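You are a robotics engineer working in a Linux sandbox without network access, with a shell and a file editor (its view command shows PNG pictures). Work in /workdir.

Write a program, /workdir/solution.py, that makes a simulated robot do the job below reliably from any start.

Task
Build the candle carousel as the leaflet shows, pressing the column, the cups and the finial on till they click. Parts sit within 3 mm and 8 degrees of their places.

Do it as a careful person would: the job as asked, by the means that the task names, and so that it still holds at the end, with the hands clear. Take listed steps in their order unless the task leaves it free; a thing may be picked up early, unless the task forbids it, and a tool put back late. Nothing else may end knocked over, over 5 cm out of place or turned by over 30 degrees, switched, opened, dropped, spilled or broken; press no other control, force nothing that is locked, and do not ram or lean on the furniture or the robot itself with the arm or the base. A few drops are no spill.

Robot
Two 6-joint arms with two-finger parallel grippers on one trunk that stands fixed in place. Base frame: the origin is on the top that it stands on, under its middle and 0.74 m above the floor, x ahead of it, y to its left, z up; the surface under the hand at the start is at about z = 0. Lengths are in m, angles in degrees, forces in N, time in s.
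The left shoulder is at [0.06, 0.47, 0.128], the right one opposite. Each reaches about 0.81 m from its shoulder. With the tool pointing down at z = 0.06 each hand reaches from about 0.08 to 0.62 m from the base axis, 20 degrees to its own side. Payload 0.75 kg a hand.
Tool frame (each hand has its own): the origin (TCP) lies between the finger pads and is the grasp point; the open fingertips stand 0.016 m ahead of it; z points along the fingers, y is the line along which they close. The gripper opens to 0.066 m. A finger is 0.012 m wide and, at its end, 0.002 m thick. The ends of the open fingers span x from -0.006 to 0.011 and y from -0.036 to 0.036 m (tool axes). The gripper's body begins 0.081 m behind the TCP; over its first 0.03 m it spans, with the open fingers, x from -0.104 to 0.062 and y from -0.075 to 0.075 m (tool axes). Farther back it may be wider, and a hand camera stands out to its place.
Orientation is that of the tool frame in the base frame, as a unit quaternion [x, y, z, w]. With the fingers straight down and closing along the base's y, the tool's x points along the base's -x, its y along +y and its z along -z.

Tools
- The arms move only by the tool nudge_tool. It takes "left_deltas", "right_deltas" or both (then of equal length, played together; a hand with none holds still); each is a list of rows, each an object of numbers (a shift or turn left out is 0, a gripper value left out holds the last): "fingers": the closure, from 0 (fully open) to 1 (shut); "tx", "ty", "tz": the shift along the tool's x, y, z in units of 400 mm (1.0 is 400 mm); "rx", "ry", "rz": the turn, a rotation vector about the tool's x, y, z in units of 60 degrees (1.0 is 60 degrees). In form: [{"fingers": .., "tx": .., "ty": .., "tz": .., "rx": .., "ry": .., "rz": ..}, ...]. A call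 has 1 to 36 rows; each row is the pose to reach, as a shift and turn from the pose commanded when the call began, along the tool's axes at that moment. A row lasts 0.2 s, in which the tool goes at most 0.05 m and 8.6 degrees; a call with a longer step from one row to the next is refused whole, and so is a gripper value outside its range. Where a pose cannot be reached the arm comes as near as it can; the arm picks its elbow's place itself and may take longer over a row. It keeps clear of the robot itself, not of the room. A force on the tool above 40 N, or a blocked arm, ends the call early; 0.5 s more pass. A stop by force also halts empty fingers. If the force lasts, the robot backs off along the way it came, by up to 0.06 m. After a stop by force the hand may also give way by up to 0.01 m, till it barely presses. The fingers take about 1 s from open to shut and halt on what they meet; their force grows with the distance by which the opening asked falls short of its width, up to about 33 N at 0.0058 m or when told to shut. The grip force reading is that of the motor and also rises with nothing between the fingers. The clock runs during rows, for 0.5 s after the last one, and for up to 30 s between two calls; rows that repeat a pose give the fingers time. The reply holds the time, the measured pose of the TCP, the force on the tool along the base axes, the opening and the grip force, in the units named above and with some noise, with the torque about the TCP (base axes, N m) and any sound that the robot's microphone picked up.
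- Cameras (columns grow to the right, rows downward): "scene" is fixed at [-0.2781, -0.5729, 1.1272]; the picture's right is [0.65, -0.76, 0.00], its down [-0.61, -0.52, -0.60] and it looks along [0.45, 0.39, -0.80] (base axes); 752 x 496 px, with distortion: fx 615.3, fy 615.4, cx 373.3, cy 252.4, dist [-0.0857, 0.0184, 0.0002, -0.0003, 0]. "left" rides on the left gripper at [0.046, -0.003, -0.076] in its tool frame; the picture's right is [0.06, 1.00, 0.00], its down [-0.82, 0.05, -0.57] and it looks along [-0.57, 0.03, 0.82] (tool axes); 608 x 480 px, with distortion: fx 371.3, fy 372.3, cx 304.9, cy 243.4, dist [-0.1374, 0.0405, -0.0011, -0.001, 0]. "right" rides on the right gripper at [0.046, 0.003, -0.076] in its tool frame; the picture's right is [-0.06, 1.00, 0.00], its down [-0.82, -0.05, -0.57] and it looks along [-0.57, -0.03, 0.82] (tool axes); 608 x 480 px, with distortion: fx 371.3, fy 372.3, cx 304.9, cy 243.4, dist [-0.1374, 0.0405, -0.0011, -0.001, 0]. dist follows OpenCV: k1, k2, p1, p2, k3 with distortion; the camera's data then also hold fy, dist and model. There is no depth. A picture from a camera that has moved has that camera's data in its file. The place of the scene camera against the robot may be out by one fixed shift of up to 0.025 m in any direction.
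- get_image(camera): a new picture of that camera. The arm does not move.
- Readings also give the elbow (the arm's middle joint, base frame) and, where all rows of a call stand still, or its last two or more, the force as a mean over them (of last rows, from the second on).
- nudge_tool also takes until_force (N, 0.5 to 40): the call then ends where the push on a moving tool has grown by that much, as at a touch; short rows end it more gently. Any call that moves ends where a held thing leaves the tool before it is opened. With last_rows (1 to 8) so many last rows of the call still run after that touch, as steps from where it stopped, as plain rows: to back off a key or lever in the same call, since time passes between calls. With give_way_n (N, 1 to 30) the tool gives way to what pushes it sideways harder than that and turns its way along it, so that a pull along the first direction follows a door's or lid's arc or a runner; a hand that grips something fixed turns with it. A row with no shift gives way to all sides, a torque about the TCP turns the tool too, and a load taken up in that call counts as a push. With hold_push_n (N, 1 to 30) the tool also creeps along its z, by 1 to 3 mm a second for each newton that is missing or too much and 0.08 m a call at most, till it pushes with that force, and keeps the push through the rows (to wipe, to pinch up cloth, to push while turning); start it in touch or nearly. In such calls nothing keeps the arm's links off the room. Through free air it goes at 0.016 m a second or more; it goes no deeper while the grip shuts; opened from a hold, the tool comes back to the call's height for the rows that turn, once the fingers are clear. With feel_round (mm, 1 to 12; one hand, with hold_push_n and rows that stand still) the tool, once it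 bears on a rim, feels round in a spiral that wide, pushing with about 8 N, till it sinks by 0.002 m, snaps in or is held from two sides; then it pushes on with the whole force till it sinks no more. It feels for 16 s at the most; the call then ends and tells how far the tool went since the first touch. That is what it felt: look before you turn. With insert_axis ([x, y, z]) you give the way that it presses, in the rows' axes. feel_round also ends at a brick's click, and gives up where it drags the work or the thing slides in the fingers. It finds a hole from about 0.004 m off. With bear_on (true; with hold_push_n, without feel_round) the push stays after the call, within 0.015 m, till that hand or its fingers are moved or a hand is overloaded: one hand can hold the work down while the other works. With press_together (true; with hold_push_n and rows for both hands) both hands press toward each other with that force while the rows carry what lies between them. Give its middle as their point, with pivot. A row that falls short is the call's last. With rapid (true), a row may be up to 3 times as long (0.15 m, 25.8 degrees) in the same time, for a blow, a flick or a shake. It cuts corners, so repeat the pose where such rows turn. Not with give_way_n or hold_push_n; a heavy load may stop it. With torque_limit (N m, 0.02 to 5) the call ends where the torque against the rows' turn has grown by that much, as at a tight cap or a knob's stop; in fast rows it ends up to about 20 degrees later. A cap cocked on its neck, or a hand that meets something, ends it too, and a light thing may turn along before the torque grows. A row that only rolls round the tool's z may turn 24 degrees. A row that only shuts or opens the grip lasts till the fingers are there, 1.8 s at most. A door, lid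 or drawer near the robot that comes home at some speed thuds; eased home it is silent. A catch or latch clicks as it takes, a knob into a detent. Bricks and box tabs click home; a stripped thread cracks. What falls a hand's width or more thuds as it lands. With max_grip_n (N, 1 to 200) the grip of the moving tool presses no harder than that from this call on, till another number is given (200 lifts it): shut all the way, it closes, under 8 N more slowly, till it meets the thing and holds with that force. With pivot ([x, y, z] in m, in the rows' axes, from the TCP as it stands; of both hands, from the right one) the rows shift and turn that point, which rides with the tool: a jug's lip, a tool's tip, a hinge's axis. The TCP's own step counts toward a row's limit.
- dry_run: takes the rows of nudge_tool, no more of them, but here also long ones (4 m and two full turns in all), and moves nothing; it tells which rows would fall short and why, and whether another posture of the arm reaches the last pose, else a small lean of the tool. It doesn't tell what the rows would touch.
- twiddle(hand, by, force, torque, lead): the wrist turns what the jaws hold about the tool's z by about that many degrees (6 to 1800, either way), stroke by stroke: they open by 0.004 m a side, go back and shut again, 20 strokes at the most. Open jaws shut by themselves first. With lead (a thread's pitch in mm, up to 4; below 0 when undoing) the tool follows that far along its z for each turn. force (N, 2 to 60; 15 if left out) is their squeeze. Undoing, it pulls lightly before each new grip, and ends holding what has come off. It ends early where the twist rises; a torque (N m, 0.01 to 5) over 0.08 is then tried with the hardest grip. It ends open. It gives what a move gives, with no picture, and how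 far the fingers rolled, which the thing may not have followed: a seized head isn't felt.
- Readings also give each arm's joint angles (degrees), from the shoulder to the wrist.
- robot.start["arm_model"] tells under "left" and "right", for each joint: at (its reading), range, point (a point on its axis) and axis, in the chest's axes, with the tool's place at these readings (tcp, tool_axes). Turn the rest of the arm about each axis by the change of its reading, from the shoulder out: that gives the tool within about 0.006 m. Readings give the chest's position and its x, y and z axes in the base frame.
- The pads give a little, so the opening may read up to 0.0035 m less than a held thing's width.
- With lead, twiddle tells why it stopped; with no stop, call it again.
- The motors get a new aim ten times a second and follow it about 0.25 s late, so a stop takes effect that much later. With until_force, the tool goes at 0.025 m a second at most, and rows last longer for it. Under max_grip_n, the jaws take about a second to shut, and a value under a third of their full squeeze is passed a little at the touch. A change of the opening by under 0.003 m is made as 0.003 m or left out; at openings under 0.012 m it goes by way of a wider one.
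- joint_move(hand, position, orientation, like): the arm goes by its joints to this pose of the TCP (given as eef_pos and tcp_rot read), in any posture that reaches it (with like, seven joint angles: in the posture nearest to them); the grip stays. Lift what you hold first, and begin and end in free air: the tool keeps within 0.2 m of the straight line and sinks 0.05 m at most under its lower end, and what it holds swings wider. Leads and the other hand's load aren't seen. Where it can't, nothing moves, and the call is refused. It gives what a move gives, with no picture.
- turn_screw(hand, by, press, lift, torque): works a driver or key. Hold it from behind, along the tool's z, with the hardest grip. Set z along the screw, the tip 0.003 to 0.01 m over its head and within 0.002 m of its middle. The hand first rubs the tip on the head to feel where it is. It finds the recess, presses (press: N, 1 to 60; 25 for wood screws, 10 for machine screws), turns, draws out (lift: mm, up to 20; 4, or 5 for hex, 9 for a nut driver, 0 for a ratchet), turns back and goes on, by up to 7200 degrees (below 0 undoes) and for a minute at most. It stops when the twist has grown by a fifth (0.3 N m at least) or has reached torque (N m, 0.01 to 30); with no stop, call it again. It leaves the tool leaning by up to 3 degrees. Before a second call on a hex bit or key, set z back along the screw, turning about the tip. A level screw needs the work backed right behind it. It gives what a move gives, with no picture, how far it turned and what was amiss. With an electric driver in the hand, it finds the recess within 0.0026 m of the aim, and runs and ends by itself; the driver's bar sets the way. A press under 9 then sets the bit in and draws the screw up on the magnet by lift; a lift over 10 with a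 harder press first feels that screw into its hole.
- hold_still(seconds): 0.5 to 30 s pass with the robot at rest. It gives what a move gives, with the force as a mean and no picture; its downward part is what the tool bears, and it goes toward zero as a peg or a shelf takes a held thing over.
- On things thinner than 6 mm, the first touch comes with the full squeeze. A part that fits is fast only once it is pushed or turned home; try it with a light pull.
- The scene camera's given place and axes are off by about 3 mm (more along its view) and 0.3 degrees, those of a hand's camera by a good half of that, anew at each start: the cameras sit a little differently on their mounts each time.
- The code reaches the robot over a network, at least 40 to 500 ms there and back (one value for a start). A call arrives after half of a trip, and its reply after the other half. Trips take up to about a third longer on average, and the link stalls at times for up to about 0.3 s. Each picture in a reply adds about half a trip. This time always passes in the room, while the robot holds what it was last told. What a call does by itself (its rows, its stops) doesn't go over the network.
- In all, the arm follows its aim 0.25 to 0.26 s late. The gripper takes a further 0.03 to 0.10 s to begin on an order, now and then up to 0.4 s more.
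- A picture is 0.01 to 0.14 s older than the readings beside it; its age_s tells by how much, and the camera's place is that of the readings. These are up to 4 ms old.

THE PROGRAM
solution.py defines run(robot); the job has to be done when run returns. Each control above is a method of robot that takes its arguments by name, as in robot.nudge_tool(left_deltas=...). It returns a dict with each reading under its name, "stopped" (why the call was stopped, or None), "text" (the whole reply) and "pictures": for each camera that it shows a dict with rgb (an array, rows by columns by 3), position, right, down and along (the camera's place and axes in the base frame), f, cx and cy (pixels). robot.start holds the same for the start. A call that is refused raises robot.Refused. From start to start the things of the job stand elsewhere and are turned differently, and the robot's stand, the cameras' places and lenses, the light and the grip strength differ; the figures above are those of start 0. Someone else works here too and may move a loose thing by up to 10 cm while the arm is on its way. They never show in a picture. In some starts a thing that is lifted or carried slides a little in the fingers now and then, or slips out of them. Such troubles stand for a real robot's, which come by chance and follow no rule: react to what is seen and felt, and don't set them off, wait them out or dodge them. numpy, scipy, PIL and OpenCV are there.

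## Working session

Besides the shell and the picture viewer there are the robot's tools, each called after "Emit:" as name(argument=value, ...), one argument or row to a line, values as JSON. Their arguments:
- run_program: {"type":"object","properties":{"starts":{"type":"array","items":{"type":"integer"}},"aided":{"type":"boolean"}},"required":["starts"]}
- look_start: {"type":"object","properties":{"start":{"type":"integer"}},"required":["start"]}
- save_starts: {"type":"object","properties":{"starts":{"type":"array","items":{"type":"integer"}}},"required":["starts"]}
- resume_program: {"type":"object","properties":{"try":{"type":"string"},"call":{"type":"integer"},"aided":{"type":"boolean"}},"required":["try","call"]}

Start 0 reads:
time: 0.0
left_eef_pos: [0.3302, 0.1247, 0.2267]
left_tcp_rot: [0.003, 1.0, 0.008, -0.006]
left_wrist_force: [0.0, -1.1, -0.2]
left_moment: [-0.05, -0.03, 0.01]
left_opening: 0.0659
left_finger_force: 0.1
left_joint angles: [52.0, 16.9, 0.0, 67.7, 0.0, 96.6, 51.6]
left_elbow: [0.1491, 0.357, 0.3979]
right_eef_pos: [0.3541, -0.2209, 0.2273]
right_tcp_rot: [-0.002, 1.0, -0.007, -0.008]
right_wrist_force: [0.1, -0.1, 0.3]
right_moment: [0.02, 0.0, 0.0]
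right_opening: 0.0659
right_finger_force: 0.0
right_joint angles: [40.2, 5.9, 0.0, 82.9, 0.0, 92.5, 40.0]
right_elbow: [0.1291, -0.4119, 0.4199]
chest position: [-0.0001, 0.0001, 0.1281]
chest axes: [[1.0, 0.0, 0.0], [0.0, 1.0, 0.0], [0.0, 0.0, 1.0]]
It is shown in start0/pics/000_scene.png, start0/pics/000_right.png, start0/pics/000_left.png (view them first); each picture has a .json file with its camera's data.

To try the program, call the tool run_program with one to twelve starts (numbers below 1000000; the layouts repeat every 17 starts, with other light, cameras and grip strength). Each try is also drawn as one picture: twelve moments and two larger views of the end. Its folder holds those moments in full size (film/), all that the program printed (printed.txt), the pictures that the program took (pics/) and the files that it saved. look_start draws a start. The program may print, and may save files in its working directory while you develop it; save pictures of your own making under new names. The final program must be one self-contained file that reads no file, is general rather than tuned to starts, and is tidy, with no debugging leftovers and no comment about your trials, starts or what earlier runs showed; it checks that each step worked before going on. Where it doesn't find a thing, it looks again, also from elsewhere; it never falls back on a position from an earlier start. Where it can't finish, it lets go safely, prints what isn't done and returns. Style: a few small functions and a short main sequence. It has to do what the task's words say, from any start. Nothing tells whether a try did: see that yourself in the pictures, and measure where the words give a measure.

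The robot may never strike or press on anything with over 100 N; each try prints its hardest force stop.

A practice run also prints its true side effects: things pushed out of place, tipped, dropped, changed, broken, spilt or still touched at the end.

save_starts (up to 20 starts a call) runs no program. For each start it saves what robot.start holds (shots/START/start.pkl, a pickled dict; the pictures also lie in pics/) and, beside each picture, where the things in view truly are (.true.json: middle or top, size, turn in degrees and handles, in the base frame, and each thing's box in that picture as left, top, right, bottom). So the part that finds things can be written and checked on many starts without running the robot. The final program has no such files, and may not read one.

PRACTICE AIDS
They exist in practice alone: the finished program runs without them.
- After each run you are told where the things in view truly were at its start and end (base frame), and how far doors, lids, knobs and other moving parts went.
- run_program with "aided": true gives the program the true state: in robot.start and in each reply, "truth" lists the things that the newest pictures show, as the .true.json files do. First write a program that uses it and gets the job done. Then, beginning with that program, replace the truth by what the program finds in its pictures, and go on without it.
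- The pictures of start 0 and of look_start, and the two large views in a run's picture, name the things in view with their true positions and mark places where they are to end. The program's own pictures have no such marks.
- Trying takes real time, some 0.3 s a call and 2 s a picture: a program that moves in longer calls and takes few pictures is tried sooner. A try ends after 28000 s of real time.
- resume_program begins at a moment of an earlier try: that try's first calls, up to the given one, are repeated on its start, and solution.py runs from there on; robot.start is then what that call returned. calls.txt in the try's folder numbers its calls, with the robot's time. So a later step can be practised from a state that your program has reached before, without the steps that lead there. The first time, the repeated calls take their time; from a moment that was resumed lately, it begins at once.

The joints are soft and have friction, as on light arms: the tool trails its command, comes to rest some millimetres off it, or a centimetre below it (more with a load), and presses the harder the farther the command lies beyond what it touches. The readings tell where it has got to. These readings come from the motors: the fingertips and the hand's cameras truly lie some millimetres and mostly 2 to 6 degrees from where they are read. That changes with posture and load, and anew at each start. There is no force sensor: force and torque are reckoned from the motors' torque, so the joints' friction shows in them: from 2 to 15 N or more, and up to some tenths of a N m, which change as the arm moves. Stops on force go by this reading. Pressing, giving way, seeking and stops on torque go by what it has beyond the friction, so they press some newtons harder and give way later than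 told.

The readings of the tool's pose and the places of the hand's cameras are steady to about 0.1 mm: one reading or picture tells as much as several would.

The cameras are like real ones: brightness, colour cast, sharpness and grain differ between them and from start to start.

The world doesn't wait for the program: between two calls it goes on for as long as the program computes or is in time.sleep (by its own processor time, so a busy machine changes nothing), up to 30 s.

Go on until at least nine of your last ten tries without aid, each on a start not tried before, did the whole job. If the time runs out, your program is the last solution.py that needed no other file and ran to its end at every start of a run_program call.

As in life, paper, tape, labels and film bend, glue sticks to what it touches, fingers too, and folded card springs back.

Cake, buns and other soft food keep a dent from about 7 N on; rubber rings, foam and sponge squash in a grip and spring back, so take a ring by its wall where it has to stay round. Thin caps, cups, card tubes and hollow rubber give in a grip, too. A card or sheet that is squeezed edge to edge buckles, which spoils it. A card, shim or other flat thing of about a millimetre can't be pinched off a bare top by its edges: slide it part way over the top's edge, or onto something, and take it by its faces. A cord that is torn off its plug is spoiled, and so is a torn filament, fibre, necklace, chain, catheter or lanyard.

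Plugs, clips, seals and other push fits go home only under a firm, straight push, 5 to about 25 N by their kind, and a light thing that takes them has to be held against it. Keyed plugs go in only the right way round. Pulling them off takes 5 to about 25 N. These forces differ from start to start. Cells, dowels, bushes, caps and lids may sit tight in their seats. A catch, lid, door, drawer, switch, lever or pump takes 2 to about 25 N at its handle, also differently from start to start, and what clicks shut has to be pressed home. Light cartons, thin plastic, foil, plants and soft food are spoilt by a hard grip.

```bash
cd /workdir; ls -laR . | head -50; cat start0/pics/*.json; nproc; free -g; python3 -c "import cv2, numpy, scipy; print(cv2.__version__, numpy.__version__, scipy.__version__)"; python3 --version
```

```text
.:
total 16
drwxr-xr-x  4 agent agent 4096 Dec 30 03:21 .
drwxr-xr-x 22 root  root  4096 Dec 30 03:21 ..
drwxr-xr-x  2 agent agent 4096 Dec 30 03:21 pics
drwxr-xr-x  3 agent agent 4096 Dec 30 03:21 start0

./pics:
total 8
drwxr-xr-x 2 agent agent 4096 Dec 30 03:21 .
drwxr-xr-x 4 agent agent 4096 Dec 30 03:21 ..

./start0:
total 12
drwxr-xr-x 3 agent agent 4096 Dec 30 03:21 .
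drwxr-xr-x 4 agent agent 4096 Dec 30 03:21 ..
drwxr-xr-x 2 agent agent 4096 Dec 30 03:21 pics

./start0/pics:
total 1460
drwxr-xr-x 2 agent agent   4096 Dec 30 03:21 .
drwxr-xr-x 3 agent agent   4096 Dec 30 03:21 ..
-rw-r--r-- 1 agent agent    275 Jan  1  1970 000_left.json
-rw-r--r-- 1 agent agent 441544 Jan  1  1970 000_left.png
-rw-r--r-- 1 agent agent    278 Jan  1  1970 000_right.json
-rw-r--r-- 1 agent agent 433684 Jan  1  1970 000_right.png
-rw-r--r-- 1 agent agent    279 Jan  1  1970 000_scene.json
-rw-r--r-- 1 agent agent 594695 Jan  1  1970 000_scene.png
{"position": [0.285, 0.1215, 0.3033], "right": [-0.0537, 0.9984, 0.0184], "down": [0.8251, 0.0339, 0.564], "along": [0.5625, 0.0455, -0.8256], "f": 371.3, "cx": 304.9, "cy": 243.4, "fy": 372.3, "dist": [-0.1374, 0.0405, -0.0011, -0.001, 0], "model": "radial", "age_s": 0.025}{"position": [0.3078, -0.2172, 0.3035], "right": [0.0556, 0.9983, -0.0138], "down": [0.827, -0.0382, 0.5609], "along": [0.5594, -0.0425, -0.8277], "f": 371.3, "cx": 304.9, "cy": 243.4, "fy": 372.3, "dist": [-0.1374, 0.0405, -0.0011, -0.001, 0], "model": "radial", "age_s": 0.03}{"position": [-0.2781, -0.5729, 1.1272], "right": [0.6519, -0.7583, 0.0], "down": [-0.6092, -0.5237, -0.5955], "along": [0.4516, 0.3882, -0.8033], "f": 615.3, "cx": 373.3, "cy": 252.4, "fy": 615.4, "dist": [-0.0857, 0.0184, 0.0002, -0.0003, 0], "model": "radial", "age_s": 0.057}2
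               total        used        free      shared  buff/cache   available
Mem:               3           0           3           0           0           3
Swap:              0           0           0
4.12.0 2.3.5 1.16.1
Python 3.13.15
```

View /workdir/start0/pics/000_scene.png

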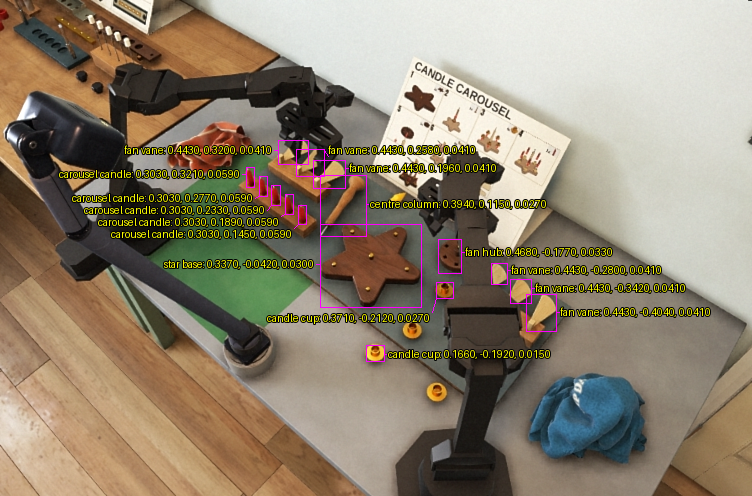

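View /workdir/start0/pics/000_right.png

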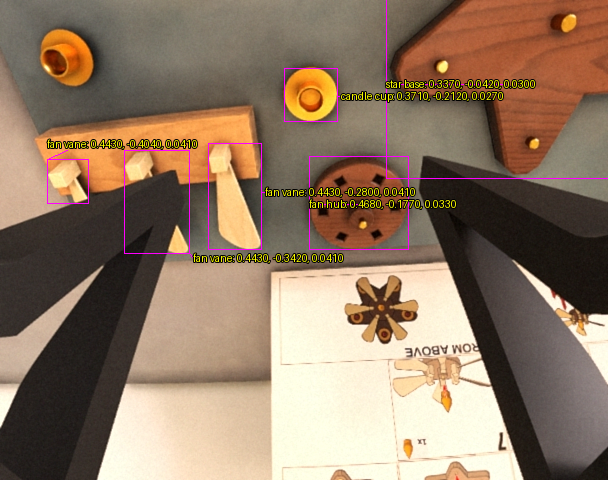

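View /workdir/start0/pics/000_left.png

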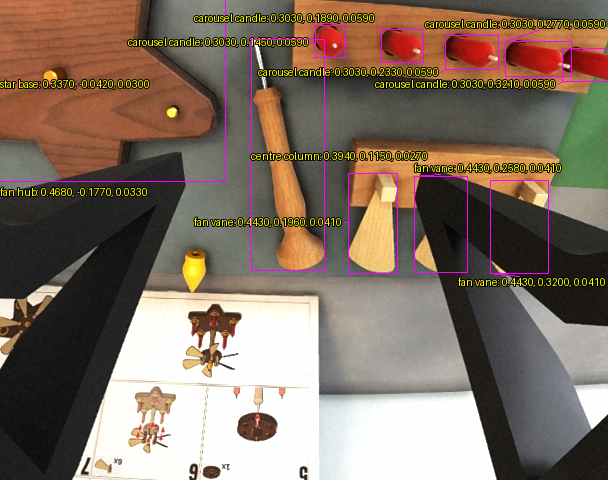

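Emit:
save_starts(
  starts=[0,1,2,3,4,5,6,7,8,9,10,11,12,13,14,15,16],
)

```text
shots/0: start.pkl, pics/000_scene.true.json, pics/000_right.true.json, pics/000_left.true.json
shots/1: start.pkl, pics/000_scene.true.json, pics/000_right.true.json, pics/000_left.true.json
shots/2: start.pkl, pics/000_scene.true.json, pics/000_right.true.json, pics/000_left.true.json
shots/3: start.pkl, pics/000_scene.true.json, pics/000_right.true.json, pics/000_left.true.json
shots/4: start.pkl, pics/000_scene.true.json, pics/000_right.true.json, pics/000_left.true.json
shots/5: start.pkl, pics/000_scene.true.json, pics/000_right.true.json, pics/000_left.true.json
shots/6: start.pkl, pics/000_scene.true.json, pics/000_right.true.json, pics/000_left.true.json
shots/7: start.pkl, pics/000_scene.true.json, pics/000_right.true.json, pics/000_left.true.json
shots/8: start.pkl, pics/000_scene.true.json, pics/000_right.true.json, pics/000_left.true.json
shots/9: start.pkl, pics/000_scene.true.json, pics/000_right.true.json, pics/000_left.true.json
shots/10: start.pkl, pics/000_scene.true.json, pics/000_right.true.json, pics/000_left.true.json
shots/11: start.pkl, pics/000_scene.true.json, pics/000_right.true.json, pics/000_left.true.json
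shots/12: start.pkl, pics/000_scene.true.json, pics/000_right.true.json, pics/000_left.true.json
shots/13: start.pkl, pics/000_scene.true.json, pics/000_right.true.json, pics/000_left.true.json
shots/14: start.pkl, pics/000_scene.true.json, pics/000_right.true.json, pics/000_left.true.json
shots/15: start.pkl, pics/000_scene.true.json, pics/000_right.true.json, pics/000_left.true.json
shots/16: start.pkl, pics/000_scene.true.json, pics/000_right.true.json, pics/000_left.true.json
```

```bash
cd /workdir; ls shots/0 shots/0/pics; python3 -c "
import json,pickle
d=json.load(open('shots/0/pics/000_scene.true.json'))
print(type(d))
for t in (d if isinstance(d,list) else d.items()): print(t)
s=pickle.load(open('shots/0/start.pkl','rb'))
for k,v in s.items():
    if k!='pictures': print(k, str(v)[:2500])
print({k:(list(v.keys())) for k,v in s['pictures'].items()})
"
```

```text
shots/0:
pics
start.pkl

shots/0/pics:
000_left.json
000_left.png
000_left.true.json
000_right.json
000_right.png
000_right.true.json
000_scene.json
000_scene.png
000_scene.true.json
<class 'dict'>
('time_s', 0.0)
('things', [{'name': 'star base', 'centre': [0.337, -0.042, 0.03], 'size': [0.22, 0.209, 0.036], 'yaw': -90.0, 'tilt': 0, 'foot_top_z': [0.012, 0.048], 'box': [320, 224, 421, 307]}, {'name': 'carousel candle', 'centre': [0.303, 0.321, 0.059], 'size': [0.014, 0.014, 0.078], 'yaw': -90.0, 'tilt': 0, 'foot_top_z': [0.02, 0.098], 'box': [246, 167, 254, 187]}, {'name': 'carousel candle', 'centre': [0.303, 0.277, 0.059], 'size': [0.014, 0.014, 0.078], 'yaw': -90.0, 'tilt': 0, 'foot_top_z': [0.02, 0.098], 'box': [259, 176, 267, 196]}, {'name': 'carousel candle', 'centre': [0.303, 0.233, 0.059], 'size': [0.014, 0.014, 0.078], 'yaw': -90.0, 'tilt': 0, 'foot_top_z': [0.02, 0.098], 'box': [271, 185, 280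, 205]}, {'name': 'carousel candle', 'centre': [0.303, 0.189, 0.059], 'size': [0.014, 0.014, 0.078], 'yaw': -90.0, 'tilt': 0, 'foot_top_z': [0.02, 0.098], 'box': [285, 194, 293, 214]}, {'name': 'carousel candle', 'centre': [0.303, 0.145, 0.059], 'size': [0.014, 0.014, 0.078], 'yaw': -90.0, 'tilt': 0, 'foot_top_z': [0.02, 0.098], 'box': [298, 205, 306, 224]}, {'name': 'fan hub', 'centre': [0.468, -0.177, 0.033], 'size': [0.083, 0.083, 0.042], 'yaw': -90.0, 'tilt': 0, 'foot_top_z': [0.012, 0.054], 'box': [438, 239, 461, 273]}, {'name': 'fan vane', 'centre': [0.443, 0.32, 0.041], 'size': [0.091, 0.039, 0.04], 'yaw': 0.0, 'tilt': 3, 'foot_top_z': [0.018, 0.063], 'box': [278, 140, 308, 164]}, {'name': 'fan vane', 'centre': [0.443, 0.258, 0.041], 'size': [0.091, 0.039, 0.04], 'yaw': 0.0, 'tilt': 3, 'foot_top_z': [0.018, 0.063], 'box': [296, 149, 324, 176]}, {'name': 'fan vane', 'centre': [0.443, 0.196, 0.041], 'size': [0.091, 0.039, 0.04], 'yaw': 0.0, 'tilt': 3, 'foot_top_z': [0.018, 0.063], 'box': [313, 160, 345, 188]}, {'name': 'fan vane', 'centre': [0.443, -0.28, 0.041], 'size': [0.091, 0.039, 0.04], 'yaw': 0.0, 'tilt': 3, 'foot_top_z': [0.018, 0.063], 'box': [491, 263, 507, 284]}, {'name': 'fan vane', 'centre': [0.443, -0.342, 0.041], 'size': [0.091, 0.039, 0.04], 'yaw': 0.0, 'tilt': 3, 'foot_top_z': [0.018, 0.063], 'box': [510, 279, 531, 303]}, {'name': 'fan vane', 'centre': [0.443, -0.404, 0.041], 'size': [0.091, 0.039, 0.04], 'yaw': 0.0, 'tilt': 3, 'foot_top_z': [0.018, 0.063], 'box': [526, 294, 556, 331]}, {'name': 'centre column', 'centre': [0.394, 0.115, 0.027], 'size': [0.042, 0.042, 0.18], 'yaw': -168.0, 'tilt': 95, 'foot_top_z': [-0.002, 0.055], 'box': [320, 175, 366, 236]}, {'name': 'candle cup', 'centre': [0.166, -0.192, 0.015], 'size': [0.038, 0.038, 0.029], 'yaw':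 157.0, 'tilt': 0, 'foot_top_z': [0.0, 0.029], 'box': [366, 345, 384, 361]}, {'name': 'candle cup', 'centre': [0.371, -0.212, 0.027], 'size': [0.038, 0.038, 0.029], 'yaw': 55.0, 'tilt': 0, 'foot_top_z': [0.012, 0.041], 'box': [436, 282, 453, 298]}])
stopped None
text time: 0.0
left_eef_pos: [0.3302, 0.1247, 0.2267]
left_tcp_rot: [0.003, 1.0, 0.008, -0.006]
left_wrist_force: [0.0, -1.1, -0.2]
left_moment: [-0.05, -0.03, 0.01]
left_opening: 0.0659
left_finger_force: 0.1
left_joint angles: [52.0, 16.9, 0.0, 67.7, 0.0, 96.6, 51.6]
left_elbow: [0.1491, 0.357, 0.3979]
right_eef_pos: [0.3541, -0.2209, 0.2273]
right_tcp_rot: [-0.002, 1.0, -0.007, -0.008]
right_wrist_force: [0.1, -0.1, 0.3]
right_moment: [0.02, 0.0, 0.0]
right_opening: 0.0659
right_finger_force: 0.0
right_joint angles: [40.2, 5.9, 0.0, 82.9, 0.0, 92.5, 40.0]
right_elbow: [0.1291, -0.4119, 0.4199]
chest position: [-0.0001, 0.0001, 0.1281]
chest axes: [[1.0, 0.0, 0.0], [0.0, 1.0, 0.0], [0.0, 0.0, 1.0]]
time 0.0
left_eef_pos [0.3302, 0.1247, 0.2267]
left_tcp_rot [0.003, 1.0, 0.008, -0.006]
left_wrist_force [0.0, -1.1, -0.2]
left_moment [-0.05, -0.03, 0.01]
left_opening 0.0659
left_finger_force 0.1
left_joint angles [52.0, 16.9, 0.0, 67.7, 0.0, 96.6, 51.6]
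left_elbow [0.1491, 0.357, 0.3979]
right_eef_pos [0.3541, -0.2209, 0.2273]
right_tcp_rot [-0.002, 1.0, -0.007, -0.008]
right_wrist_force [0.1, -0.1, 0.3]
right_moment [0.02, 0.0, 0.0]
right_opening 0.0659
right_finger_force 0.0
right_joint angles [40.2, 5.9, 0.0, 82.9, 0.0, 92.5, 40.0]
right_elbow [0.1291, -0.4119, 0.4199]
chest position [-0.0001, 0.0001, 0.1281]
chest axes [[1.0, 0.0, 0.0], [0.0, 1.0, 0.0], [0.0, 0.0, 1.0]]
arm_model {'left': {'at': [51.96, 16.86, 0.0, 67.72, 0.02, 96.64, 51.59], 'range': [[-175.0, 175.0], [-104.0, 70.0], [0.0, 0.0], [2.0, 178.0], [-175.0, 175.0], [-105.0, 126.0], [-175.0, 175.0]], 'point': [[0.06, 0.47, -0.048], [0.06, 0.47, 0.0], [0.06, 0.47, 0.0], [0.1487, 0.3566, 0.2699], [0.2714, 0.1998, 0.2888], [0.3328, 0.1214, 0.2982], [0.3314, 0.1231, 0.1935]], 'axis': [[0.0, 0.0, -1.0], [0.7875, 0.6163, 0.0], [0.0, 0.0, 0.0], [0.7875, 0.6163, 0.0], [-0.6135, 0.784, -0.0945], [0.7876, 0.6162, -0.0003], [0.0133, -0.0166, 0.9998]], 'slides': [False, False, False, False, False, False, False], 'tcp': [0.3302, 0.1247, 0.0985], 'tool_axes': [[-0.9999, 0.0055, 0.0126], [0.0057, 0.9998, 0.0165], [-0.0125, 0.0166, -0.9998]]}, 'right': {'at': [40.24, 5.86, 0.0, 82.93, 0.02, 92.48, 39.96], 'range': [[-175.0, 175.0], [-104.0, 70.0], [0.0, 0.0], [2.0, 178.0], [-175.0, 175.0], [-105.0, 126.0], [-175.0, 175.0]], 'point': [[0.06, -0.47, -0.048], [0.06, -0.47, 0.0], [0.06, -0.47, 0.0], [0.1286, -0.4119, 0.2924], [0.2812, -0.2828, 0.2966], [0.3576, -0.2182, 0.2987], [0.3558, -0.2197, 0.194]], 'axis': [[0.0, 0.0, 1.0], [-0.646, 0.7634, 0.0], [0.0, 0.0, 0.0], [-0.646, 0.7634, 0.0], [0.7632, 0.6458, 0.021], [-0.646, 0.7634, 0.0003], [-0.0172, -0.0141, -0.9998]], 'slides': [False, False, False, False, False, False, False], 'tcp': [0.3542, -0.221, 0.099], 'tool_axes':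 [[-0.9999, -0.004, 0.0164], [-0.0042, 0.9999, -0.014], [-0.0164, -0.0141, -0.9998]]}}
{'scene': ['position', 'right', 'down', 'along', 'f', 'cx', 'cy', 'fy', 'dist', 'model', 'age_s', 'rgb'], 'right': ['position', 'right', 'down', 'along', 'f', 'cx', 'cy', 'fy', 'dist', 'model', 'age_s', 'rgb'], 'left': ['position', 'right', 'down', 'along', 'f', 'cx', 'cy', 'fy', 'dist', 'model', 'age_s', 'rgb']}
```

```bash
cd /workdir; cat > lsall.py <<'E'
import json,pickle,sys
for s in map(int,sys.argv[1:]):
    seen={}
    for c in ['scene','left','right']:
        d=json.load(open(f'shots/{s}/pics/000_{c}.true.json'))
        for t in d['things']:
            seen[(t['name'],tuple(t['centre']))]=t
        if s==0: print([k for k in d])
    print('---',s)
    for k in sorted(seen):
        t=seen[k]; print(t['name'],t['centre'],t['size'],t['yaw'],t['tilt'],t['foot_top_z'],{a:b for a,b in t.items() if a not in('name','centre','size','yaw','tilt','foot_top_z','box')} or '')
E
python3 lsall.py 1 2 3
python3 -c "
from PIL import Image
ims=[Image.open(f'shots/{s}/pics/000_scene.png') for s in range(17)]
for k in range(0,17,6):
    W=Image.new('RGB',(752*2,496*3))
    for i,im in enumerate(ims[k:k+6]): W.paste(im,((i%2)*752,(i//2)*496))
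    W.save(f'/tmp/sc{k}.png')
"
```

```text
--- 1
candle cup [0.176, -0.21, 0.015] [0.038, 0.038, 0.029] 82.0 0 [0.0, 0.029] 
candle cup [0.34, -0.145, 0.027] [0.038, 0.038, 0.029] -49.0 0 [0.012, 0.041] 
carousel candle [0.303, 0.195, 0.059] [0.014, 0.014, 0.078] -90.0 0 [0.02, 0.098] 
carousel candle [0.303, 0.239, 0.059] [0.014, 0.014, 0.078] -90.0 0 [0.02, 0.098] 
carousel candle [0.303, 0.283, 0.059] [0.014, 0.014, 0.078] -90.0 0 [0.02, 0.098] 
carousel candle [0.303, 0.327, 0.059] [0.014, 0.014, 0.078] -90.0 0 [0.02, 0.098] 
carousel candle [0.303, 0.371, 0.059] [0.014, 0.014, 0.078] -90.0 0 [0.02, 0.098] 
centre column [0.43, 0.163, 0.027] [0.042, 0.042, 0.18] -169.0 95 [-0.002, 0.055] 
fan hub [0.468, -0.127, 0.033] [0.083, 0.083, 0.042] -90.0 0 [0.012, 0.054] 
fan vane [0.443, -0.354, 0.041] [0.091, 0.039, 0.04] 0.0 3 [0.018, 0.063] 
fan vane [0.443, -0.292, 0.041] [0.091, 0.039, 0.04] 0.0 3 [0.018, 0.063] 
fan vane [0.443, -0.23, 0.041] [0.091, 0.039, 0.04] 0.0 3 [0.018, 0.063] 
fan vane [0.443, 0.246, 0.041] [0.091, 0.039, 0.04] 0.0 3 [0.018, 0.063] 
fan vane [0.443, 0.308, 0.041] [0.091, 0.039, 0.04] 0.0 3 [0.018, 0.063] 
fan vane [0.443, 0.37, 0.041] [0.091, 0.039, 0.04] 0.0 3 [0.018, 0.063] 
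star base [0.337, 0.008, 0.03] [0.22, 0.209, 0.036] -90.0 0 [0.012, 0.048] 
--- 2
candle cup [0.267, -0.249, 0.027] [0.038, 0.038, 0.029] 56.0 0 [0.012, 0.041] 
candle cup [0.346, -0.205, 0.027] [0.038, 0.038, 0.029] -139.0 0 [0.012, 0.041] 
carousel candle [0.303, 0.145, 0.059] [0.014, 0.014, 0.078] -90.0 0 [0.02, 0.098] 
carousel candle [0.303, 0.189, 0.059] [0.014, 0.014, 0.078] -90.0 0 [0.02, 0.098] 
carousel candle [0.303, 0.233, 0.059] [0.014, 0.014, 0.078] -90.0 0 [0.02, 0.098] 
carousel candle [0.303, 0.277, 0.059] [0.014, 0.014, 0.078] -90.0 0 [0.02, 0.098] 
carousel candle [0.303, 0.321, 0.059] [0.014, 0.014, 0.078] -90.0 0 [0.02, 0.098] 
centre column [0.481, 0.14, 0.027] [0.042, 0.042, 0.18] 65.0 95 [-0.002, 0.055] 
fan hub [0.468, -0.177, 0.033] [0.083, 0.083, 0.042] -90.0 0 [0.012, 0.054] 
fan vane [0.443, -0.404, 0.041] [0.091, 0.039, 0.04] 0.0 3 [0.018, 0.063] 
fan vane [0.443, -0.342, 0.041] [0.091, 0.039, 0.04] 0.0 3 [0.018, 0.063] 
fan vane [0.443, -0.28, 0.041] [0.091, 0.039, 0.04] 0.0 3 [0.018, 0.063] 
fan vane [0.443, 0.196, 0.041] [0.091, 0.039, 0.04] 0.0 3 [0.018, 0.063] 
fan vane [0.443, 0.258, 0.041] [0.091, 0.039, 0.04] 0.0 3 [0.018, 0.063] 
fan vane [0.443, 0.32, 0.041] [0.091, 0.039, 0.04] 0.0 3 [0.018, 0.063] 
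star base [0.337, -0.042, 0.03] [0.22, 0.209, 0.036] -90.0 0 [0.012, 0.048] 
--- 3
candle cup [0.192, -0.277, 0.027] [0.038, 0.038, 0.029] -25.0 0 [0.012, 0.041] 
candle cup [0.28, -0.279, 0.027] [0.038, 0.038, 0.029] 92.0 0 [0.012, 0.041] 
carousel candle [0.253, 0.095, 0.059] [0.014, 0.014, 0.078] -90.0 0 [0.02, 0.098] 
carousel candle [0.253, 0.139, 0.059] [0.014, 0.014, 0.078] -90.0 0 [0.02, 0.098] 
carousel candle [0.253, 0.183, 0.059] [0.014, 0.014, 0.078] -90.0 0 [0.02, 0.098] 
carousel candle [0.253, 0.227, 0.059] [0.014, 0.014, 0.078] -90.0 0 [0.02, 0.098] 
carousel candle [0.253, 0.271, 0.059] [0.014, 0.014, 0.078] -90.0 0 [0.02, 0.098] 
centre column [0.372, 0.051, 0.027] [0.042, 0.042, 0.18] -28.0 95 [-0.002, 0.055] 
fan hub [0.418, -0.227, 0.033] [0.083, 0.083, 0.042] -90.0 0 [0.012, 0.054] 
fan vane [0.393, -0.454, 0.041] [0.091, 0.039, 0.04] 0.0 3 [0.018, 0.063] 
fan vane [0.393, -0.392, 0.041] [0.091, 0.039, 0.04] 0.0 3 [0.018, 0.063] 
fan vane [0.393, -0.33, 0.041] [0.091, 0.039, 0.04] 0.0 3 [0.018, 0.063] 
fan vane [0.393, 0.146, 0.041] [0.091, 0.039, 0.04] 0.0 3 [0.018, 0.063] 
fan vane [0.393, 0.208, 0.041] [0.091, 0.039, 0.04] 0.0 3 [0.018, 0.063] 
fan vane [0.393, 0.27, 0.041] [0.091, 0.039, 0.04] 0.0 3 [0.018, 0.063] 
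star base [0.287, -0.092, 0.03] [0.22, 0.209, 0.036] -90.0 0 [0.012, 0.048] 
```

View /tmp/sc0.png

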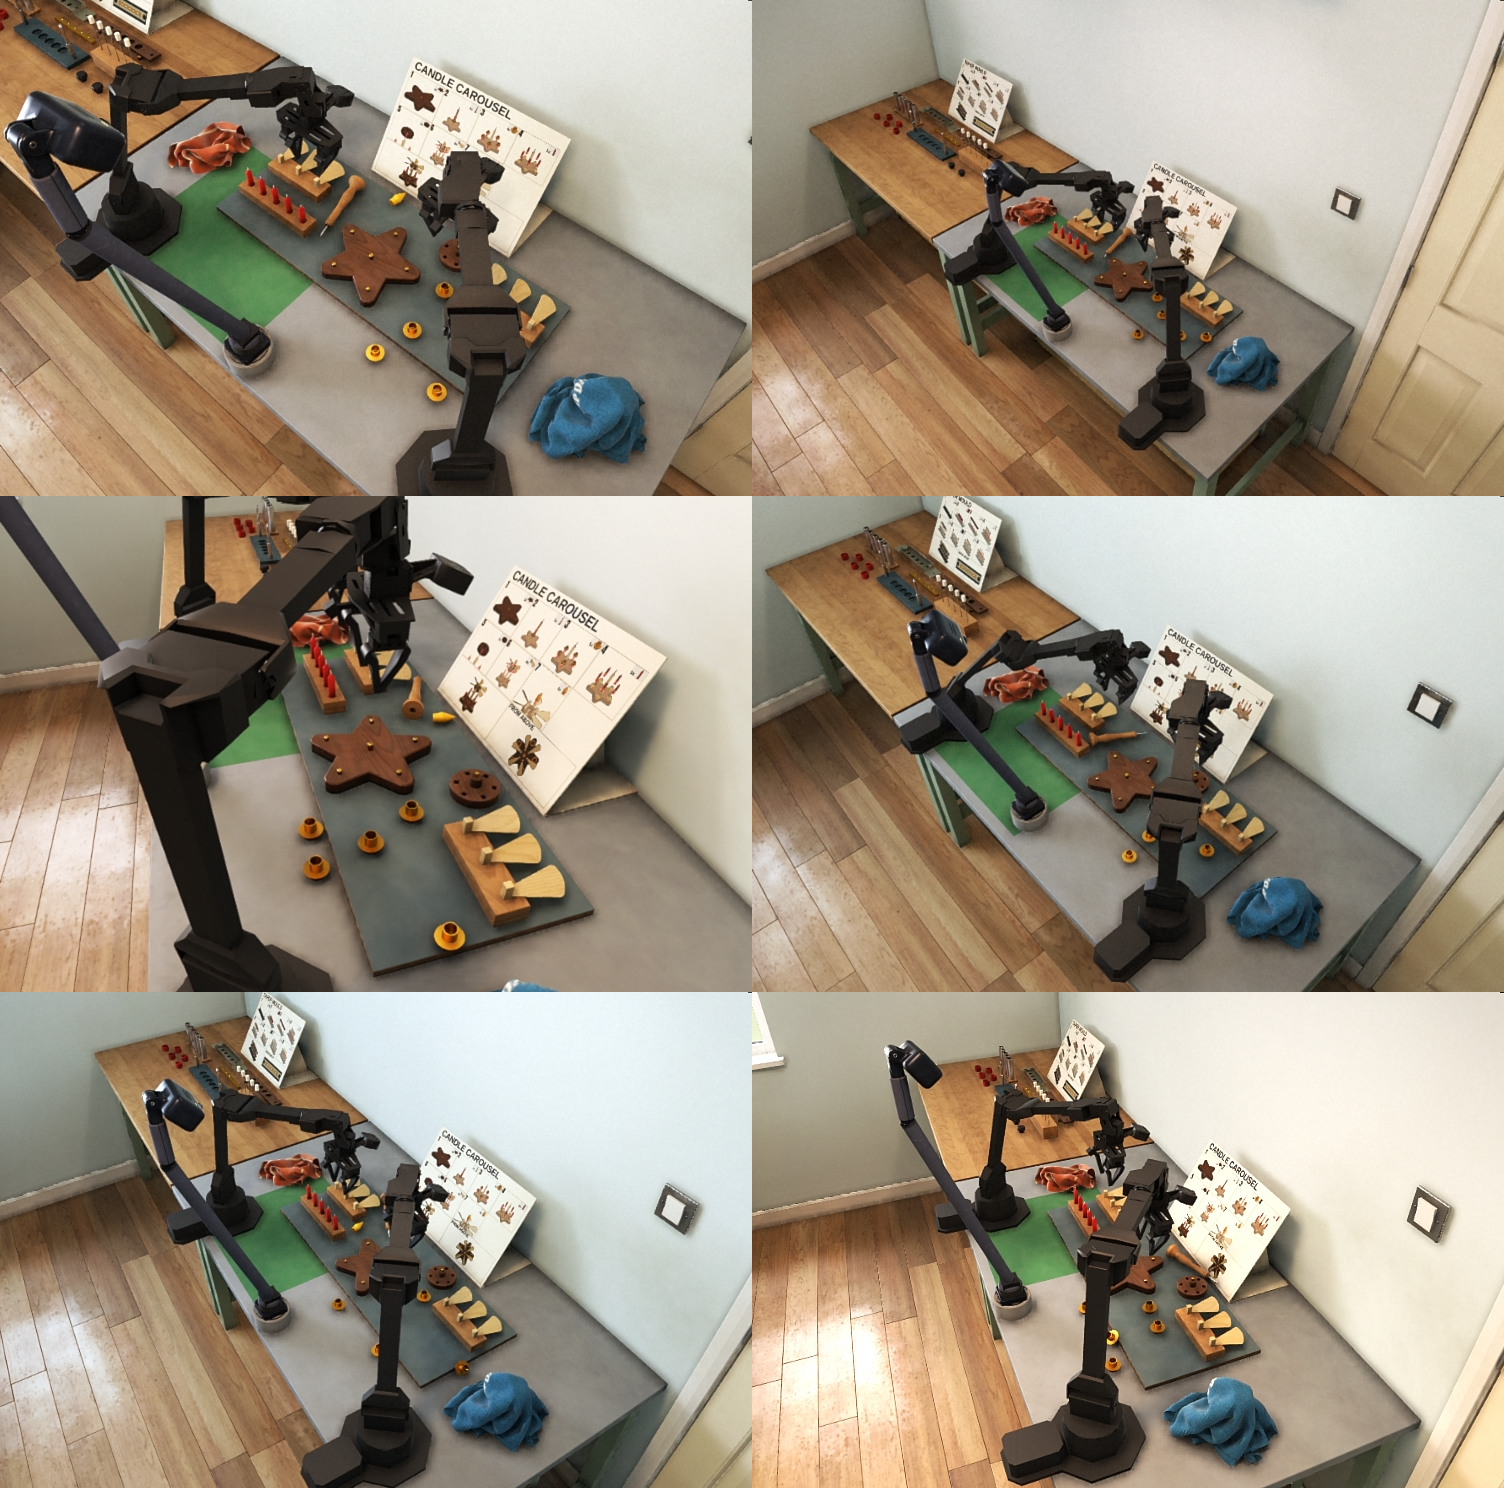

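View /tmp/sc6.png

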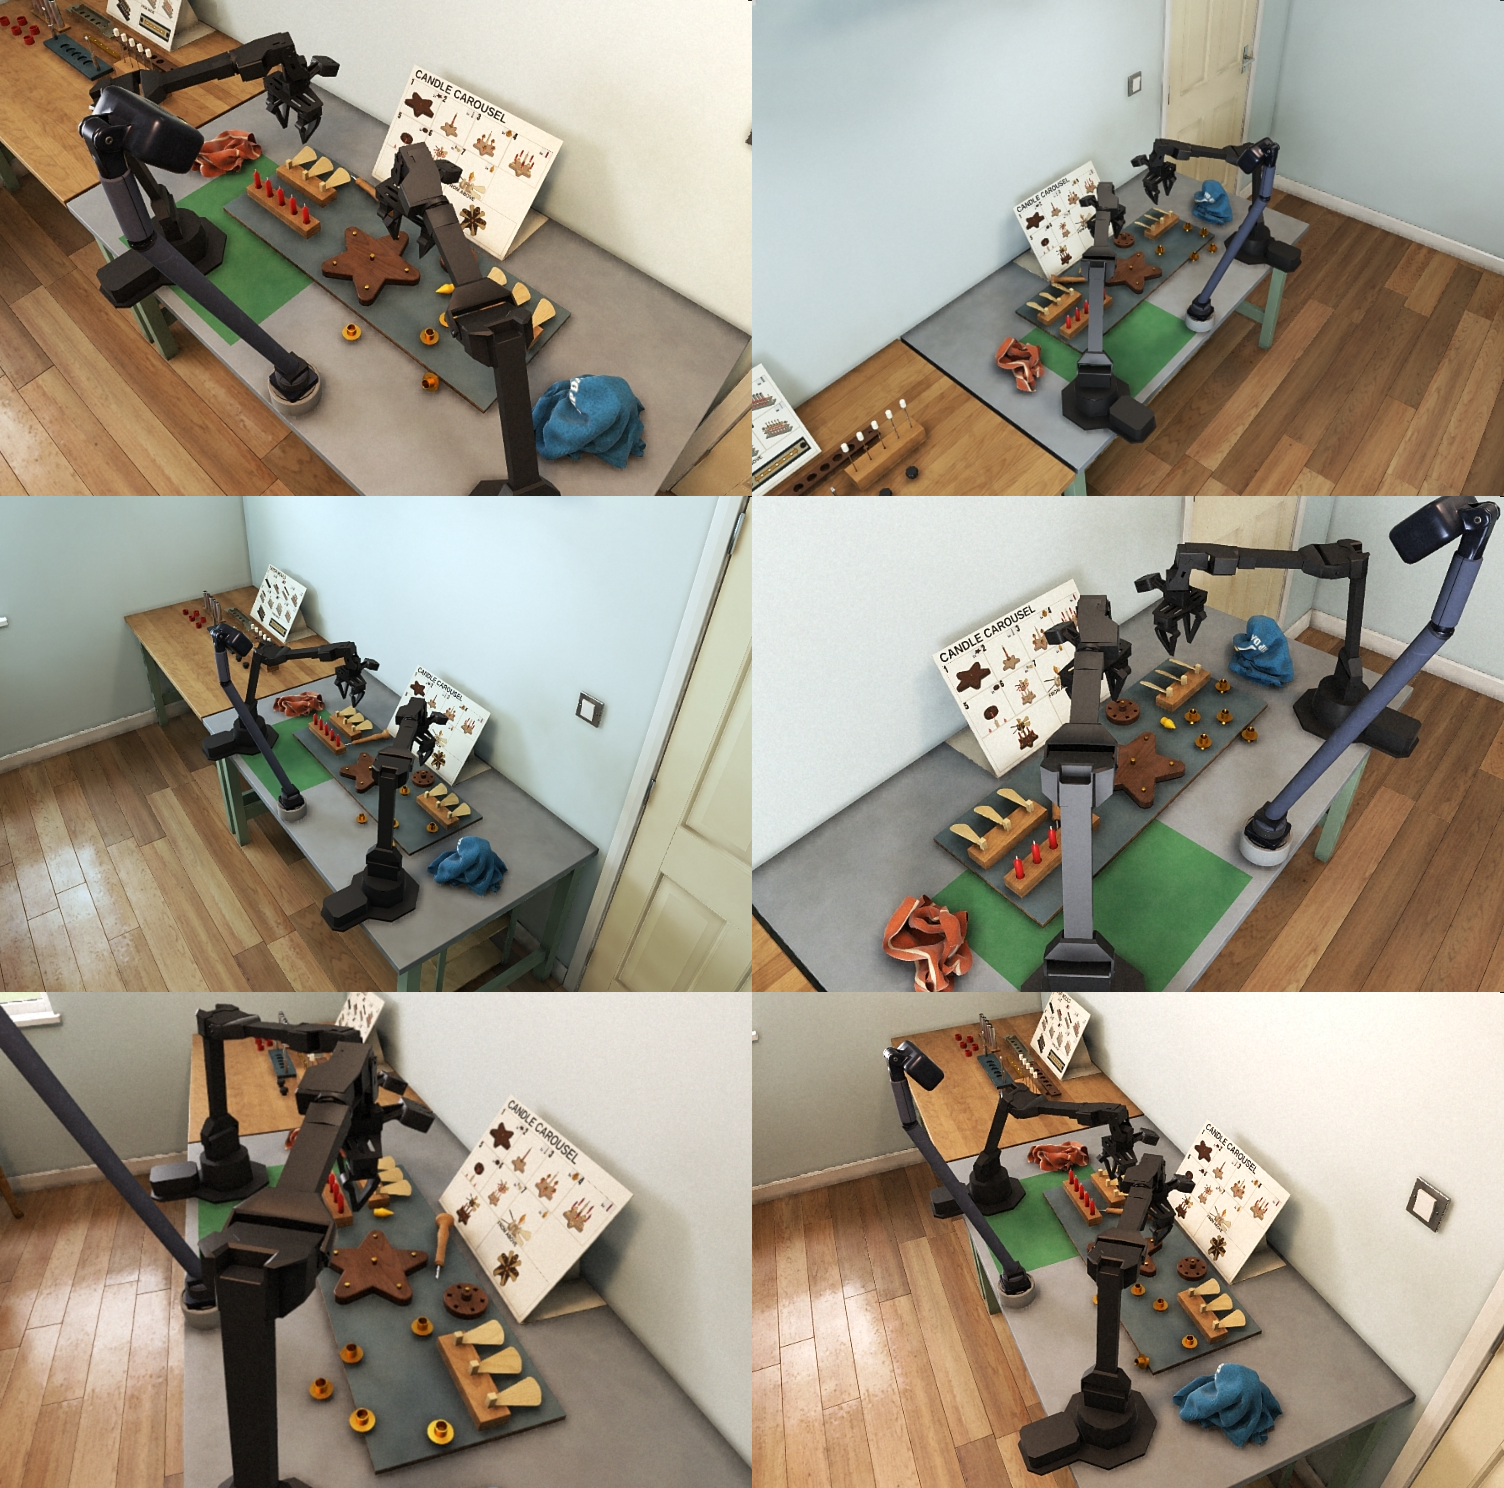

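```bash
cd /workdir; python3 lsall.py $(seq 0 16) | grep -v -e "fan vane" -e "carousel candle" -e "fan hub" | sed 's/\[0.038, 0.038, 0.029\]//; s/\[0.042, 0.042, 0.18\]//; s/\[0.22, 0.209, 0.036\]//' | cut -c1-110; python3 -c "
import pickle
for s in range(17):
    d=pickle.load(open(f'shots/{s}/start.pkl','rb'))
    print(s,d['left_eef_pos'],d['right_eef_pos'],d['chest position'],d['pictures']['scene']['position'],d['pictures']['left']['f'],d['pictures']['left']['rgb'].shape, d['arm_model']['left']['point'][0])
"
```

```text
['time_s', 'things']
['time_s', 'things']
['time_s', 'things']
--- 0
candle cup [0.166, -0.192, 0.015]  157.0 0 [0.0, 0.029] 
candle cup [0.371, -0.212, 0.027]  55.0 0 [0.012, 0.041] 
centre column [0.394, 0.115, 0.027]  -168.0 95 [-0.002, 0.055] 
star base [0.337, -0.042, 0.03]  -90.0 0 [0.012, 0.048] 
--- 1
candle cup [0.176, -0.21, 0.015]  82.0 0 [0.0, 0.029] 
candle cup [0.34, -0.145, 0.027]  -49.0 0 [0.012, 0.041] 
centre column [0.43, 0.163, 0.027]  -169.0 95 [-0.002, 0.055] 
star base [0.337, 0.008, 0.03]  -90.0 0 [0.012, 0.048] 
--- 2
candle cup [0.267, -0.249, 0.027]  56.0 0 [0.012, 0.041] 
candle cup [0.346, -0.205, 0.027]  -139.0 0 [0.012, 0.041] 
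centre column [0.481, 0.14, 0.027]  65.0 95 [-0.002, 0.055] 
star base [0.337, -0.042, 0.03]  -90.0 0 [0.012, 0.048] 
--- 3
candle cup [0.192, -0.277, 0.027]  -25.0 0 [0.012, 0.041] 
candle cup [0.28, -0.279, 0.027]  92.0 0 [0.012, 0.041] 
centre column [0.372, 0.051, 0.027]  -28.0 95 [-0.002, 0.055] 
star base [0.287, -0.092, 0.03]  -90.0 0 [0.012, 0.048] 
--- 4
candle cup [0.183, -0.247, 0.015]  64.0 0 [0.0, 0.029] 
candle cup [0.381, -0.163, 0.027]  5.0 0 [0.012, 0.041] 
centre column [0.477, 0.173, 0.027]  -120.0 95 [-0.002, 0.055] 
star base [0.337, 0.008, 0.03]  -90.0 0 [0.012, 0.048] 
--- 5
candle cup [0.169, -0.3, 0.015]  -100.0 0 [0.0, 0.029] 
candle cup [0.326, -0.16, 0.027]  -152.0 0 [0.012, 0.041] 
centre column [0.512, -0.049, 0.024]  16.0 96 [-0.015, 0.063] 
star base [0.337, 0.008, 0.03]  -90.0 0 [0.012, 0.048] 
--- 6
candle cup [0.187, -0.179, 0.018]  22.0 58 [-0.01, 0.045] 
candle cup [0.323, -0.115, 0.027]  -90.0 0 [0.012, 0.041] 
centre column [0.494, 0.269, 0.027]  82.0 95 [-0.002, 0.055] 
star base [0.337, 0.108, 0.03]  -90.0 0 [0.012, 0.048] 
--- 7
candle cup [0.2, -0.271, 0.015]  -52.0 3 [-0.001, 0.031] 
candle cup [0.317, -0.21, 0.027]  -4.0 0 [0.012, 0.041] 
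centre column [0.454, 0.118, 0.027]  -135.0 95 [-0.002, 0.055] 
star base [0.337, -0.042, 0.03]  -90.0 0 [0.012, 0.048] 
--- 8
candle cup [0.24, -0.261, 0.027]  166.0 0 [0.012, 0.041] 
candle cup [0.37, -0.148, 0.027]  65.0 0 [0.012, 0.041] 
centre column [0.424, 0.183, 0.027]  164.0 95 [-0.002, 0.055] 
star base [0.337, 0.008, 0.03]  -90.0 0 [0.012, 0.048] 
--- 9
candle cup [0.188, -0.258, 0.015]  -130.0 0 [0.0, 0.029] 
candle cup [0.323, -0.215, 0.027]  -90.0 0 [0.012, 0.041] 
centre column [0.392, 0.185, 0.026]  61.0 94 [-0.006, 0.059] 
star base [0.337, 0.008, 0.03]  -90.0 0 [0.012, 0.048] 
--- 10
candle cup [0.168, -0.237, 0.015]  -73.0 0 [0.0, 0.029] 
candle cup [0.23, -0.191, 0.027]  66.0 0 [0.012, 0.041] 
candle cup [0.365, -0.168, 0.027]  -7.0 0 [0.012, 0.041] 
centre column [0.481, 0.027, 0.027]  -117.0 95 [-0.002, 0.055] 
star base [0.337, 0.008, 0.03]  -90.0 0 [0.012, 0.048] 
--- 11
candle cup [0.294, -0.141, 0.027]  18.0 0 [0.012, 0.041] 
candle cup [0.323, -0.215, 0.027]  -90.0 0 [0.012, 0.041] 
centre column [0.4, 0.18, 0.026]  70.0 94 [-0.006, 0.059] 
star base [0.337, 0.008, 0.03]  -90.0 0 [0.012, 0.048] 
--- 12
candle cup [0.2, -0.333, 0.018]  -102.0 65 [-0.011, 0.047] 
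candle cup [0.32, -0.184, 0.027]  95.0 0 [0.012, 0.041] 
centre column [0.484, 0.172, 0.027]  -110.0 95 [-0.002, 0.055] 
star base [0.337, 0.008, 0.03]  -90.0 0 [0.012, 0.048] 
--- 13
candle cup [0.191, -0.276, 0.015]  -148.0 0 [0.0, 0.029] 
candle cup [0.385, -0.141, 0.027]  21.0 0 [0.012, 0.041] 
centre column [0.494, 0.134, 0.027]  80.0 95 [-0.002, 0.055] 
star base [0.337, 0.008, 0.03]  -90.0 0 [0.012, 0.048] 
--- 14
candle cup [0.201, -0.345, 0.015]  162.0 3 [-0.001, 0.031] 
candle cup [0.342, -0.153, 0.027]  -37.0 0 [0.012, 0.041] 
centre column [0.503, 0.054, 0.026]  -12.0 95 [-0.005, 0.057] 
star base [0.337, 0.008, 0.03]  -90.0 0 [0.012, 0.048] 
--- 15
candle cup [0.238, -0.19, 0.027]  90.0 0 [0.012, 0.041] 
candle cup [0.329, -0.135, 0.027]  -64.0 0 [0.012, 0.041] 
centre column [0.44, 0.21, 0.027]  -65.0 95 [-0.006, 0.059] 
star base [0.333, 0.053, 0.03]  -91.0 0 [0.012, 0.048] 
--- 16
candle cup [0.185, -0.13, 0.015]  159.0 0 [0.0, 0.029] 
candle cup [0.323, -0.215, 0.027]  -90.0 0 [0.012, 0.041] 
centre column [0.498, 0.064, 0.024]  -31.0 92 [-0.008, 0.056] 
star base [0.337, 0.008, 0.03]  -90.0 0 [0.012, 0.048] 
0 [0.3302, 0.1247, 0.2267] [0.3541, -0.2209, 0.2273] [-0.0001, 0.0001, 0.1281] [-0.2781 -0.5729  1.1272] 371.3 (480, 608, 3) [0.06, 0.47, -0.048]
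1 [0.3367, 0.1063, 0.2257] [0.334, -0.1095, 0.2256] [-0.0, 0.0001, 0.1281] [-0.8039 -1.1449  1.5881] 371.3 (480, 608, 3) [0.06, 0.47, -0.048]
2 [0.3266, 0.1354, 0.2258] [0.2893, -0.2042, 0.2827] [0.0, -0.0001, 0.1279] [ 0.1131 -0.7907  0.5964] 371.3 (480, 608, 3) [0.06, 0.47, -0.048]
3 [0.3492, 0.0456, 0.2243] [0.2997, -0.292, 0.288] [0.0001, -0.0, 0.1279] [-0.4686 -0.9389  1.3771] 371.3 (480, 608, 3) [0.06, 0.47, -0.048]
4 [0.3126, 0.164, 0.2271] [0.3335, -0.1119, 0.2258] [0.0001, -0.0002, 0.1279] [-0.3335 -1.0571  1.2646] 371.3 (480, 608, 3) [0.06, 0.47, -0.048]
5 [0.3255, 0.1368, 0.2635] [0.3228, -0.1409, 0.226] [0.0, 0.0001, 0.1279] [-0.1853 -1.2355  1.0967] 371.3 (480, 608, 3) [0.06, 0.47, -0.048]
6 [0.331, 0.3373, 0.2714] [0.2854, -0.025, 0.2252] [-0.0001, 0.0, 0.128] [-0.3077 -0.501   1.0569] 371.3 (480, 608, 3) [0.06, 0.47, -0.048]
7 [0.348, 0.0588, 0.2252] [0.3031, -0.1819, 0.2877] [-0.0, -0.0001, 0.128] [-0.7206  1.308   1.4633] 371.3 (480, 608, 3) [0.06, 0.47, -0.048]
8 [0.3264, 0.137, 0.274] [0.356, -0.2173, 0.227] [0.0, -0.0001, 0.128] [-0.628  -1.4544  1.4251] 371.3 (480, 608, 3) [0.06, 0.47, -0.048]
9 [0.3393, 0.099, 0.2574] [0.3656, -0.2009, 0.2265] [-0.0, -0.0, 0.1281] [-0.2586  0.7551  0.9662] 371.3 (480, 608, 3) [0.06, 0.47, -0.048]
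10 [0.3207, 0.148, 0.2265] [0.2724, -0.0942, 0.2794] [0.0001, 0.0001, 0.1281] [ 0.1275 -0.7021  0.6649] 371.3 (480, 608, 3) [0.06, 0.47, -0.048]
11 [0.3412, 0.0884, 0.225] [0.3177, -0.1528, 0.2262] [0.0001, 0.0, 0.128] [-0.2229 -1.1683  1.1842] 371.3 (480, 608, 3) [0.06, 0.47, -0.048]
12 [0.3124, 0.1659, 0.2268] [0.3308, -0.1202, 0.226] [-0.0001, 0.0, 0.1281] [-0.4471 -0.7076  1.4475] 371.3 (480, 608, 3) [0.06, 0.47, -0.048]
13 [0.3178, 0.1544, 0.2263] [0.3397, -0.0923, 0.2474] [-0.0002, 0.0002, 0.1279] [-0.3763 -0.8631  1.3991] 371.3 (480, 608, 3) [0.06, 0.47, -0.048]
14 [0.361, 0.2107, 0.227] [0.3179, -0.1538, 0.2647] [0.0001, 0.0, 0.128] [-0.5706 -1.342   1.565 ] 371.3 (480, 608, 3) [0.06, 0.47, -0.048]
15 [0.2974, 0.1924, 0.2847] [0.3354, -0.1038, 0.2258] [0.0001, -0.0, 0.1282] [-0.2597  1.1385  1.2233] 371.3 (480, 608, 3) [0.06, 0.47, -0.048]
16 [0.3335, 0.1168, 0.2698] [0.3335, -0.1127, 0.2258] [-0.0001, 0.0, 0.128] [-0.9847  1.2624  1.3051] 371.3 (480, 608, 3) [0.06, 0.47, -0.048]
```

```bash
mkdir -p /workdir/dev; cd /workdir; cat > dev/base0.py <<'E'
import numpy as np, pickle, cv2, time
from scipy.spatial.transform import Rotation as Rot
DOWN=np.diag([-1.,1,-1])
def rz(a): return Rot.from_euler('z',a,degrees=True).as_matrix()
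def ry(a): return Rot.from_euler('y',a,degrees=True).as_matrix()
def rx(a): return Rot.from_euler('x',a,degrees=True).as_matrix()
class W:
    def __init__(s,robot):
        s.r=robot; s.last=robot.start; s.log=[]
    def pose(s,h):
        return np.array(s.last[h+'_eef_pos']),Rot.from_quat(s.last[h+'_tcp_rot']).as_matrix()
    def move(s,h,p,R,f=None,step=0.03,**kw):
        p0,R0=s.pose(h)
        d=R0.T@(np.array(p)-p0); w=Rot.from_matrix(R0.T@R).as_rotvec(degrees=True)
        n=int(max(1,np.ceil(np.linalg.norm(d)/step),np.ceil(np.linalg.norm(w)/7)))
        rows=[]
        for i in range(1,n+1):
            a=d*i/n/0.4; b=w*i/n/60
            r=dict(tx=a[0],ty=a[1],tz=a[2],rx=b[0],ry=b[1],rz=b[2])
            r={k:float(v) for k,v in r.items()}
            if f is not None: r['fingers']=f
            rows.append(r)
        s.last=s.r.nudge_tool(**{h+'_deltas':rows},**kw)
        s.note('move',s.last)
        p1,R1=s.pose(h)
        print(h,'t',s.last['time'],'err',np.round((p1-p)*1000,1),np.round(Rot.from_matrix(R1@R.T).as_rotvec(degrees=True),1),s.last['stopped'],list(s.last['pictures']),s.last[h+'_wrist_force'])
    def note(s,tag,r):
        s.log.append((tag,r))
    def pic(s,c,tag=''):
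        r=s.r.get_image(camera=c); s.note('pic'+tag,r); return r
    def save(s):
        pickle.dump(s.log,open('log.pkl','wb'))
E
cat > dev/e1.py <<'E'
def run(robot):
    w=W(robot)
    print(robot.start.keys())
    try:
        w.move('right',[0.25,-0.33,0.3],DOWN)
        print(w.last['text'])
        r=w.pic('scene'); print(r['text'], r.keys())
        for p,R in [([0.40,0.06,0.26],ry(-25)@DOWN),([0.45,0.06,0.22],ry(-25)@DOWN),([0.45,-0.08,0.22],ry(-25)@DOWN),([0.46,-0.08,0.16],ry(-25)@DOWN),([0.46,0.06,0.16],ry(-25)@DOWN),
             ([0.33,-0.04,0.25],ry(30)@DOWN),([0.33,-0.04,0.12],ry(0)@DOWN),([0.40,0.12,0.11],ry(0)@DOWN),([0.40,0.25,0.12],ry(0)@DOWN),([0.25,0.25,0.16],ry(0)@DOWN)]:
            w.move('left',p,R)
            w.pic('left')
        for p,R in [([0.3,-0.25,0.25],ry(30)@DOWN),([0.35,-0.21,0.08],DOWN),([0.44,-0.177,0.08],DOWN),([0.41,-0.28,0.09],DOWN),([0.41,-0.28,0.10],rz(60)@DOWN),([0.41,-0.28,0.10],rz(-60)@DOWN)]:
            w.move('right',p,R)
            w.pic('right')
    finally:
        w.save()
E
cat dev/base0.py dev/e1.py > solution.py
```

```text
(no output)
```

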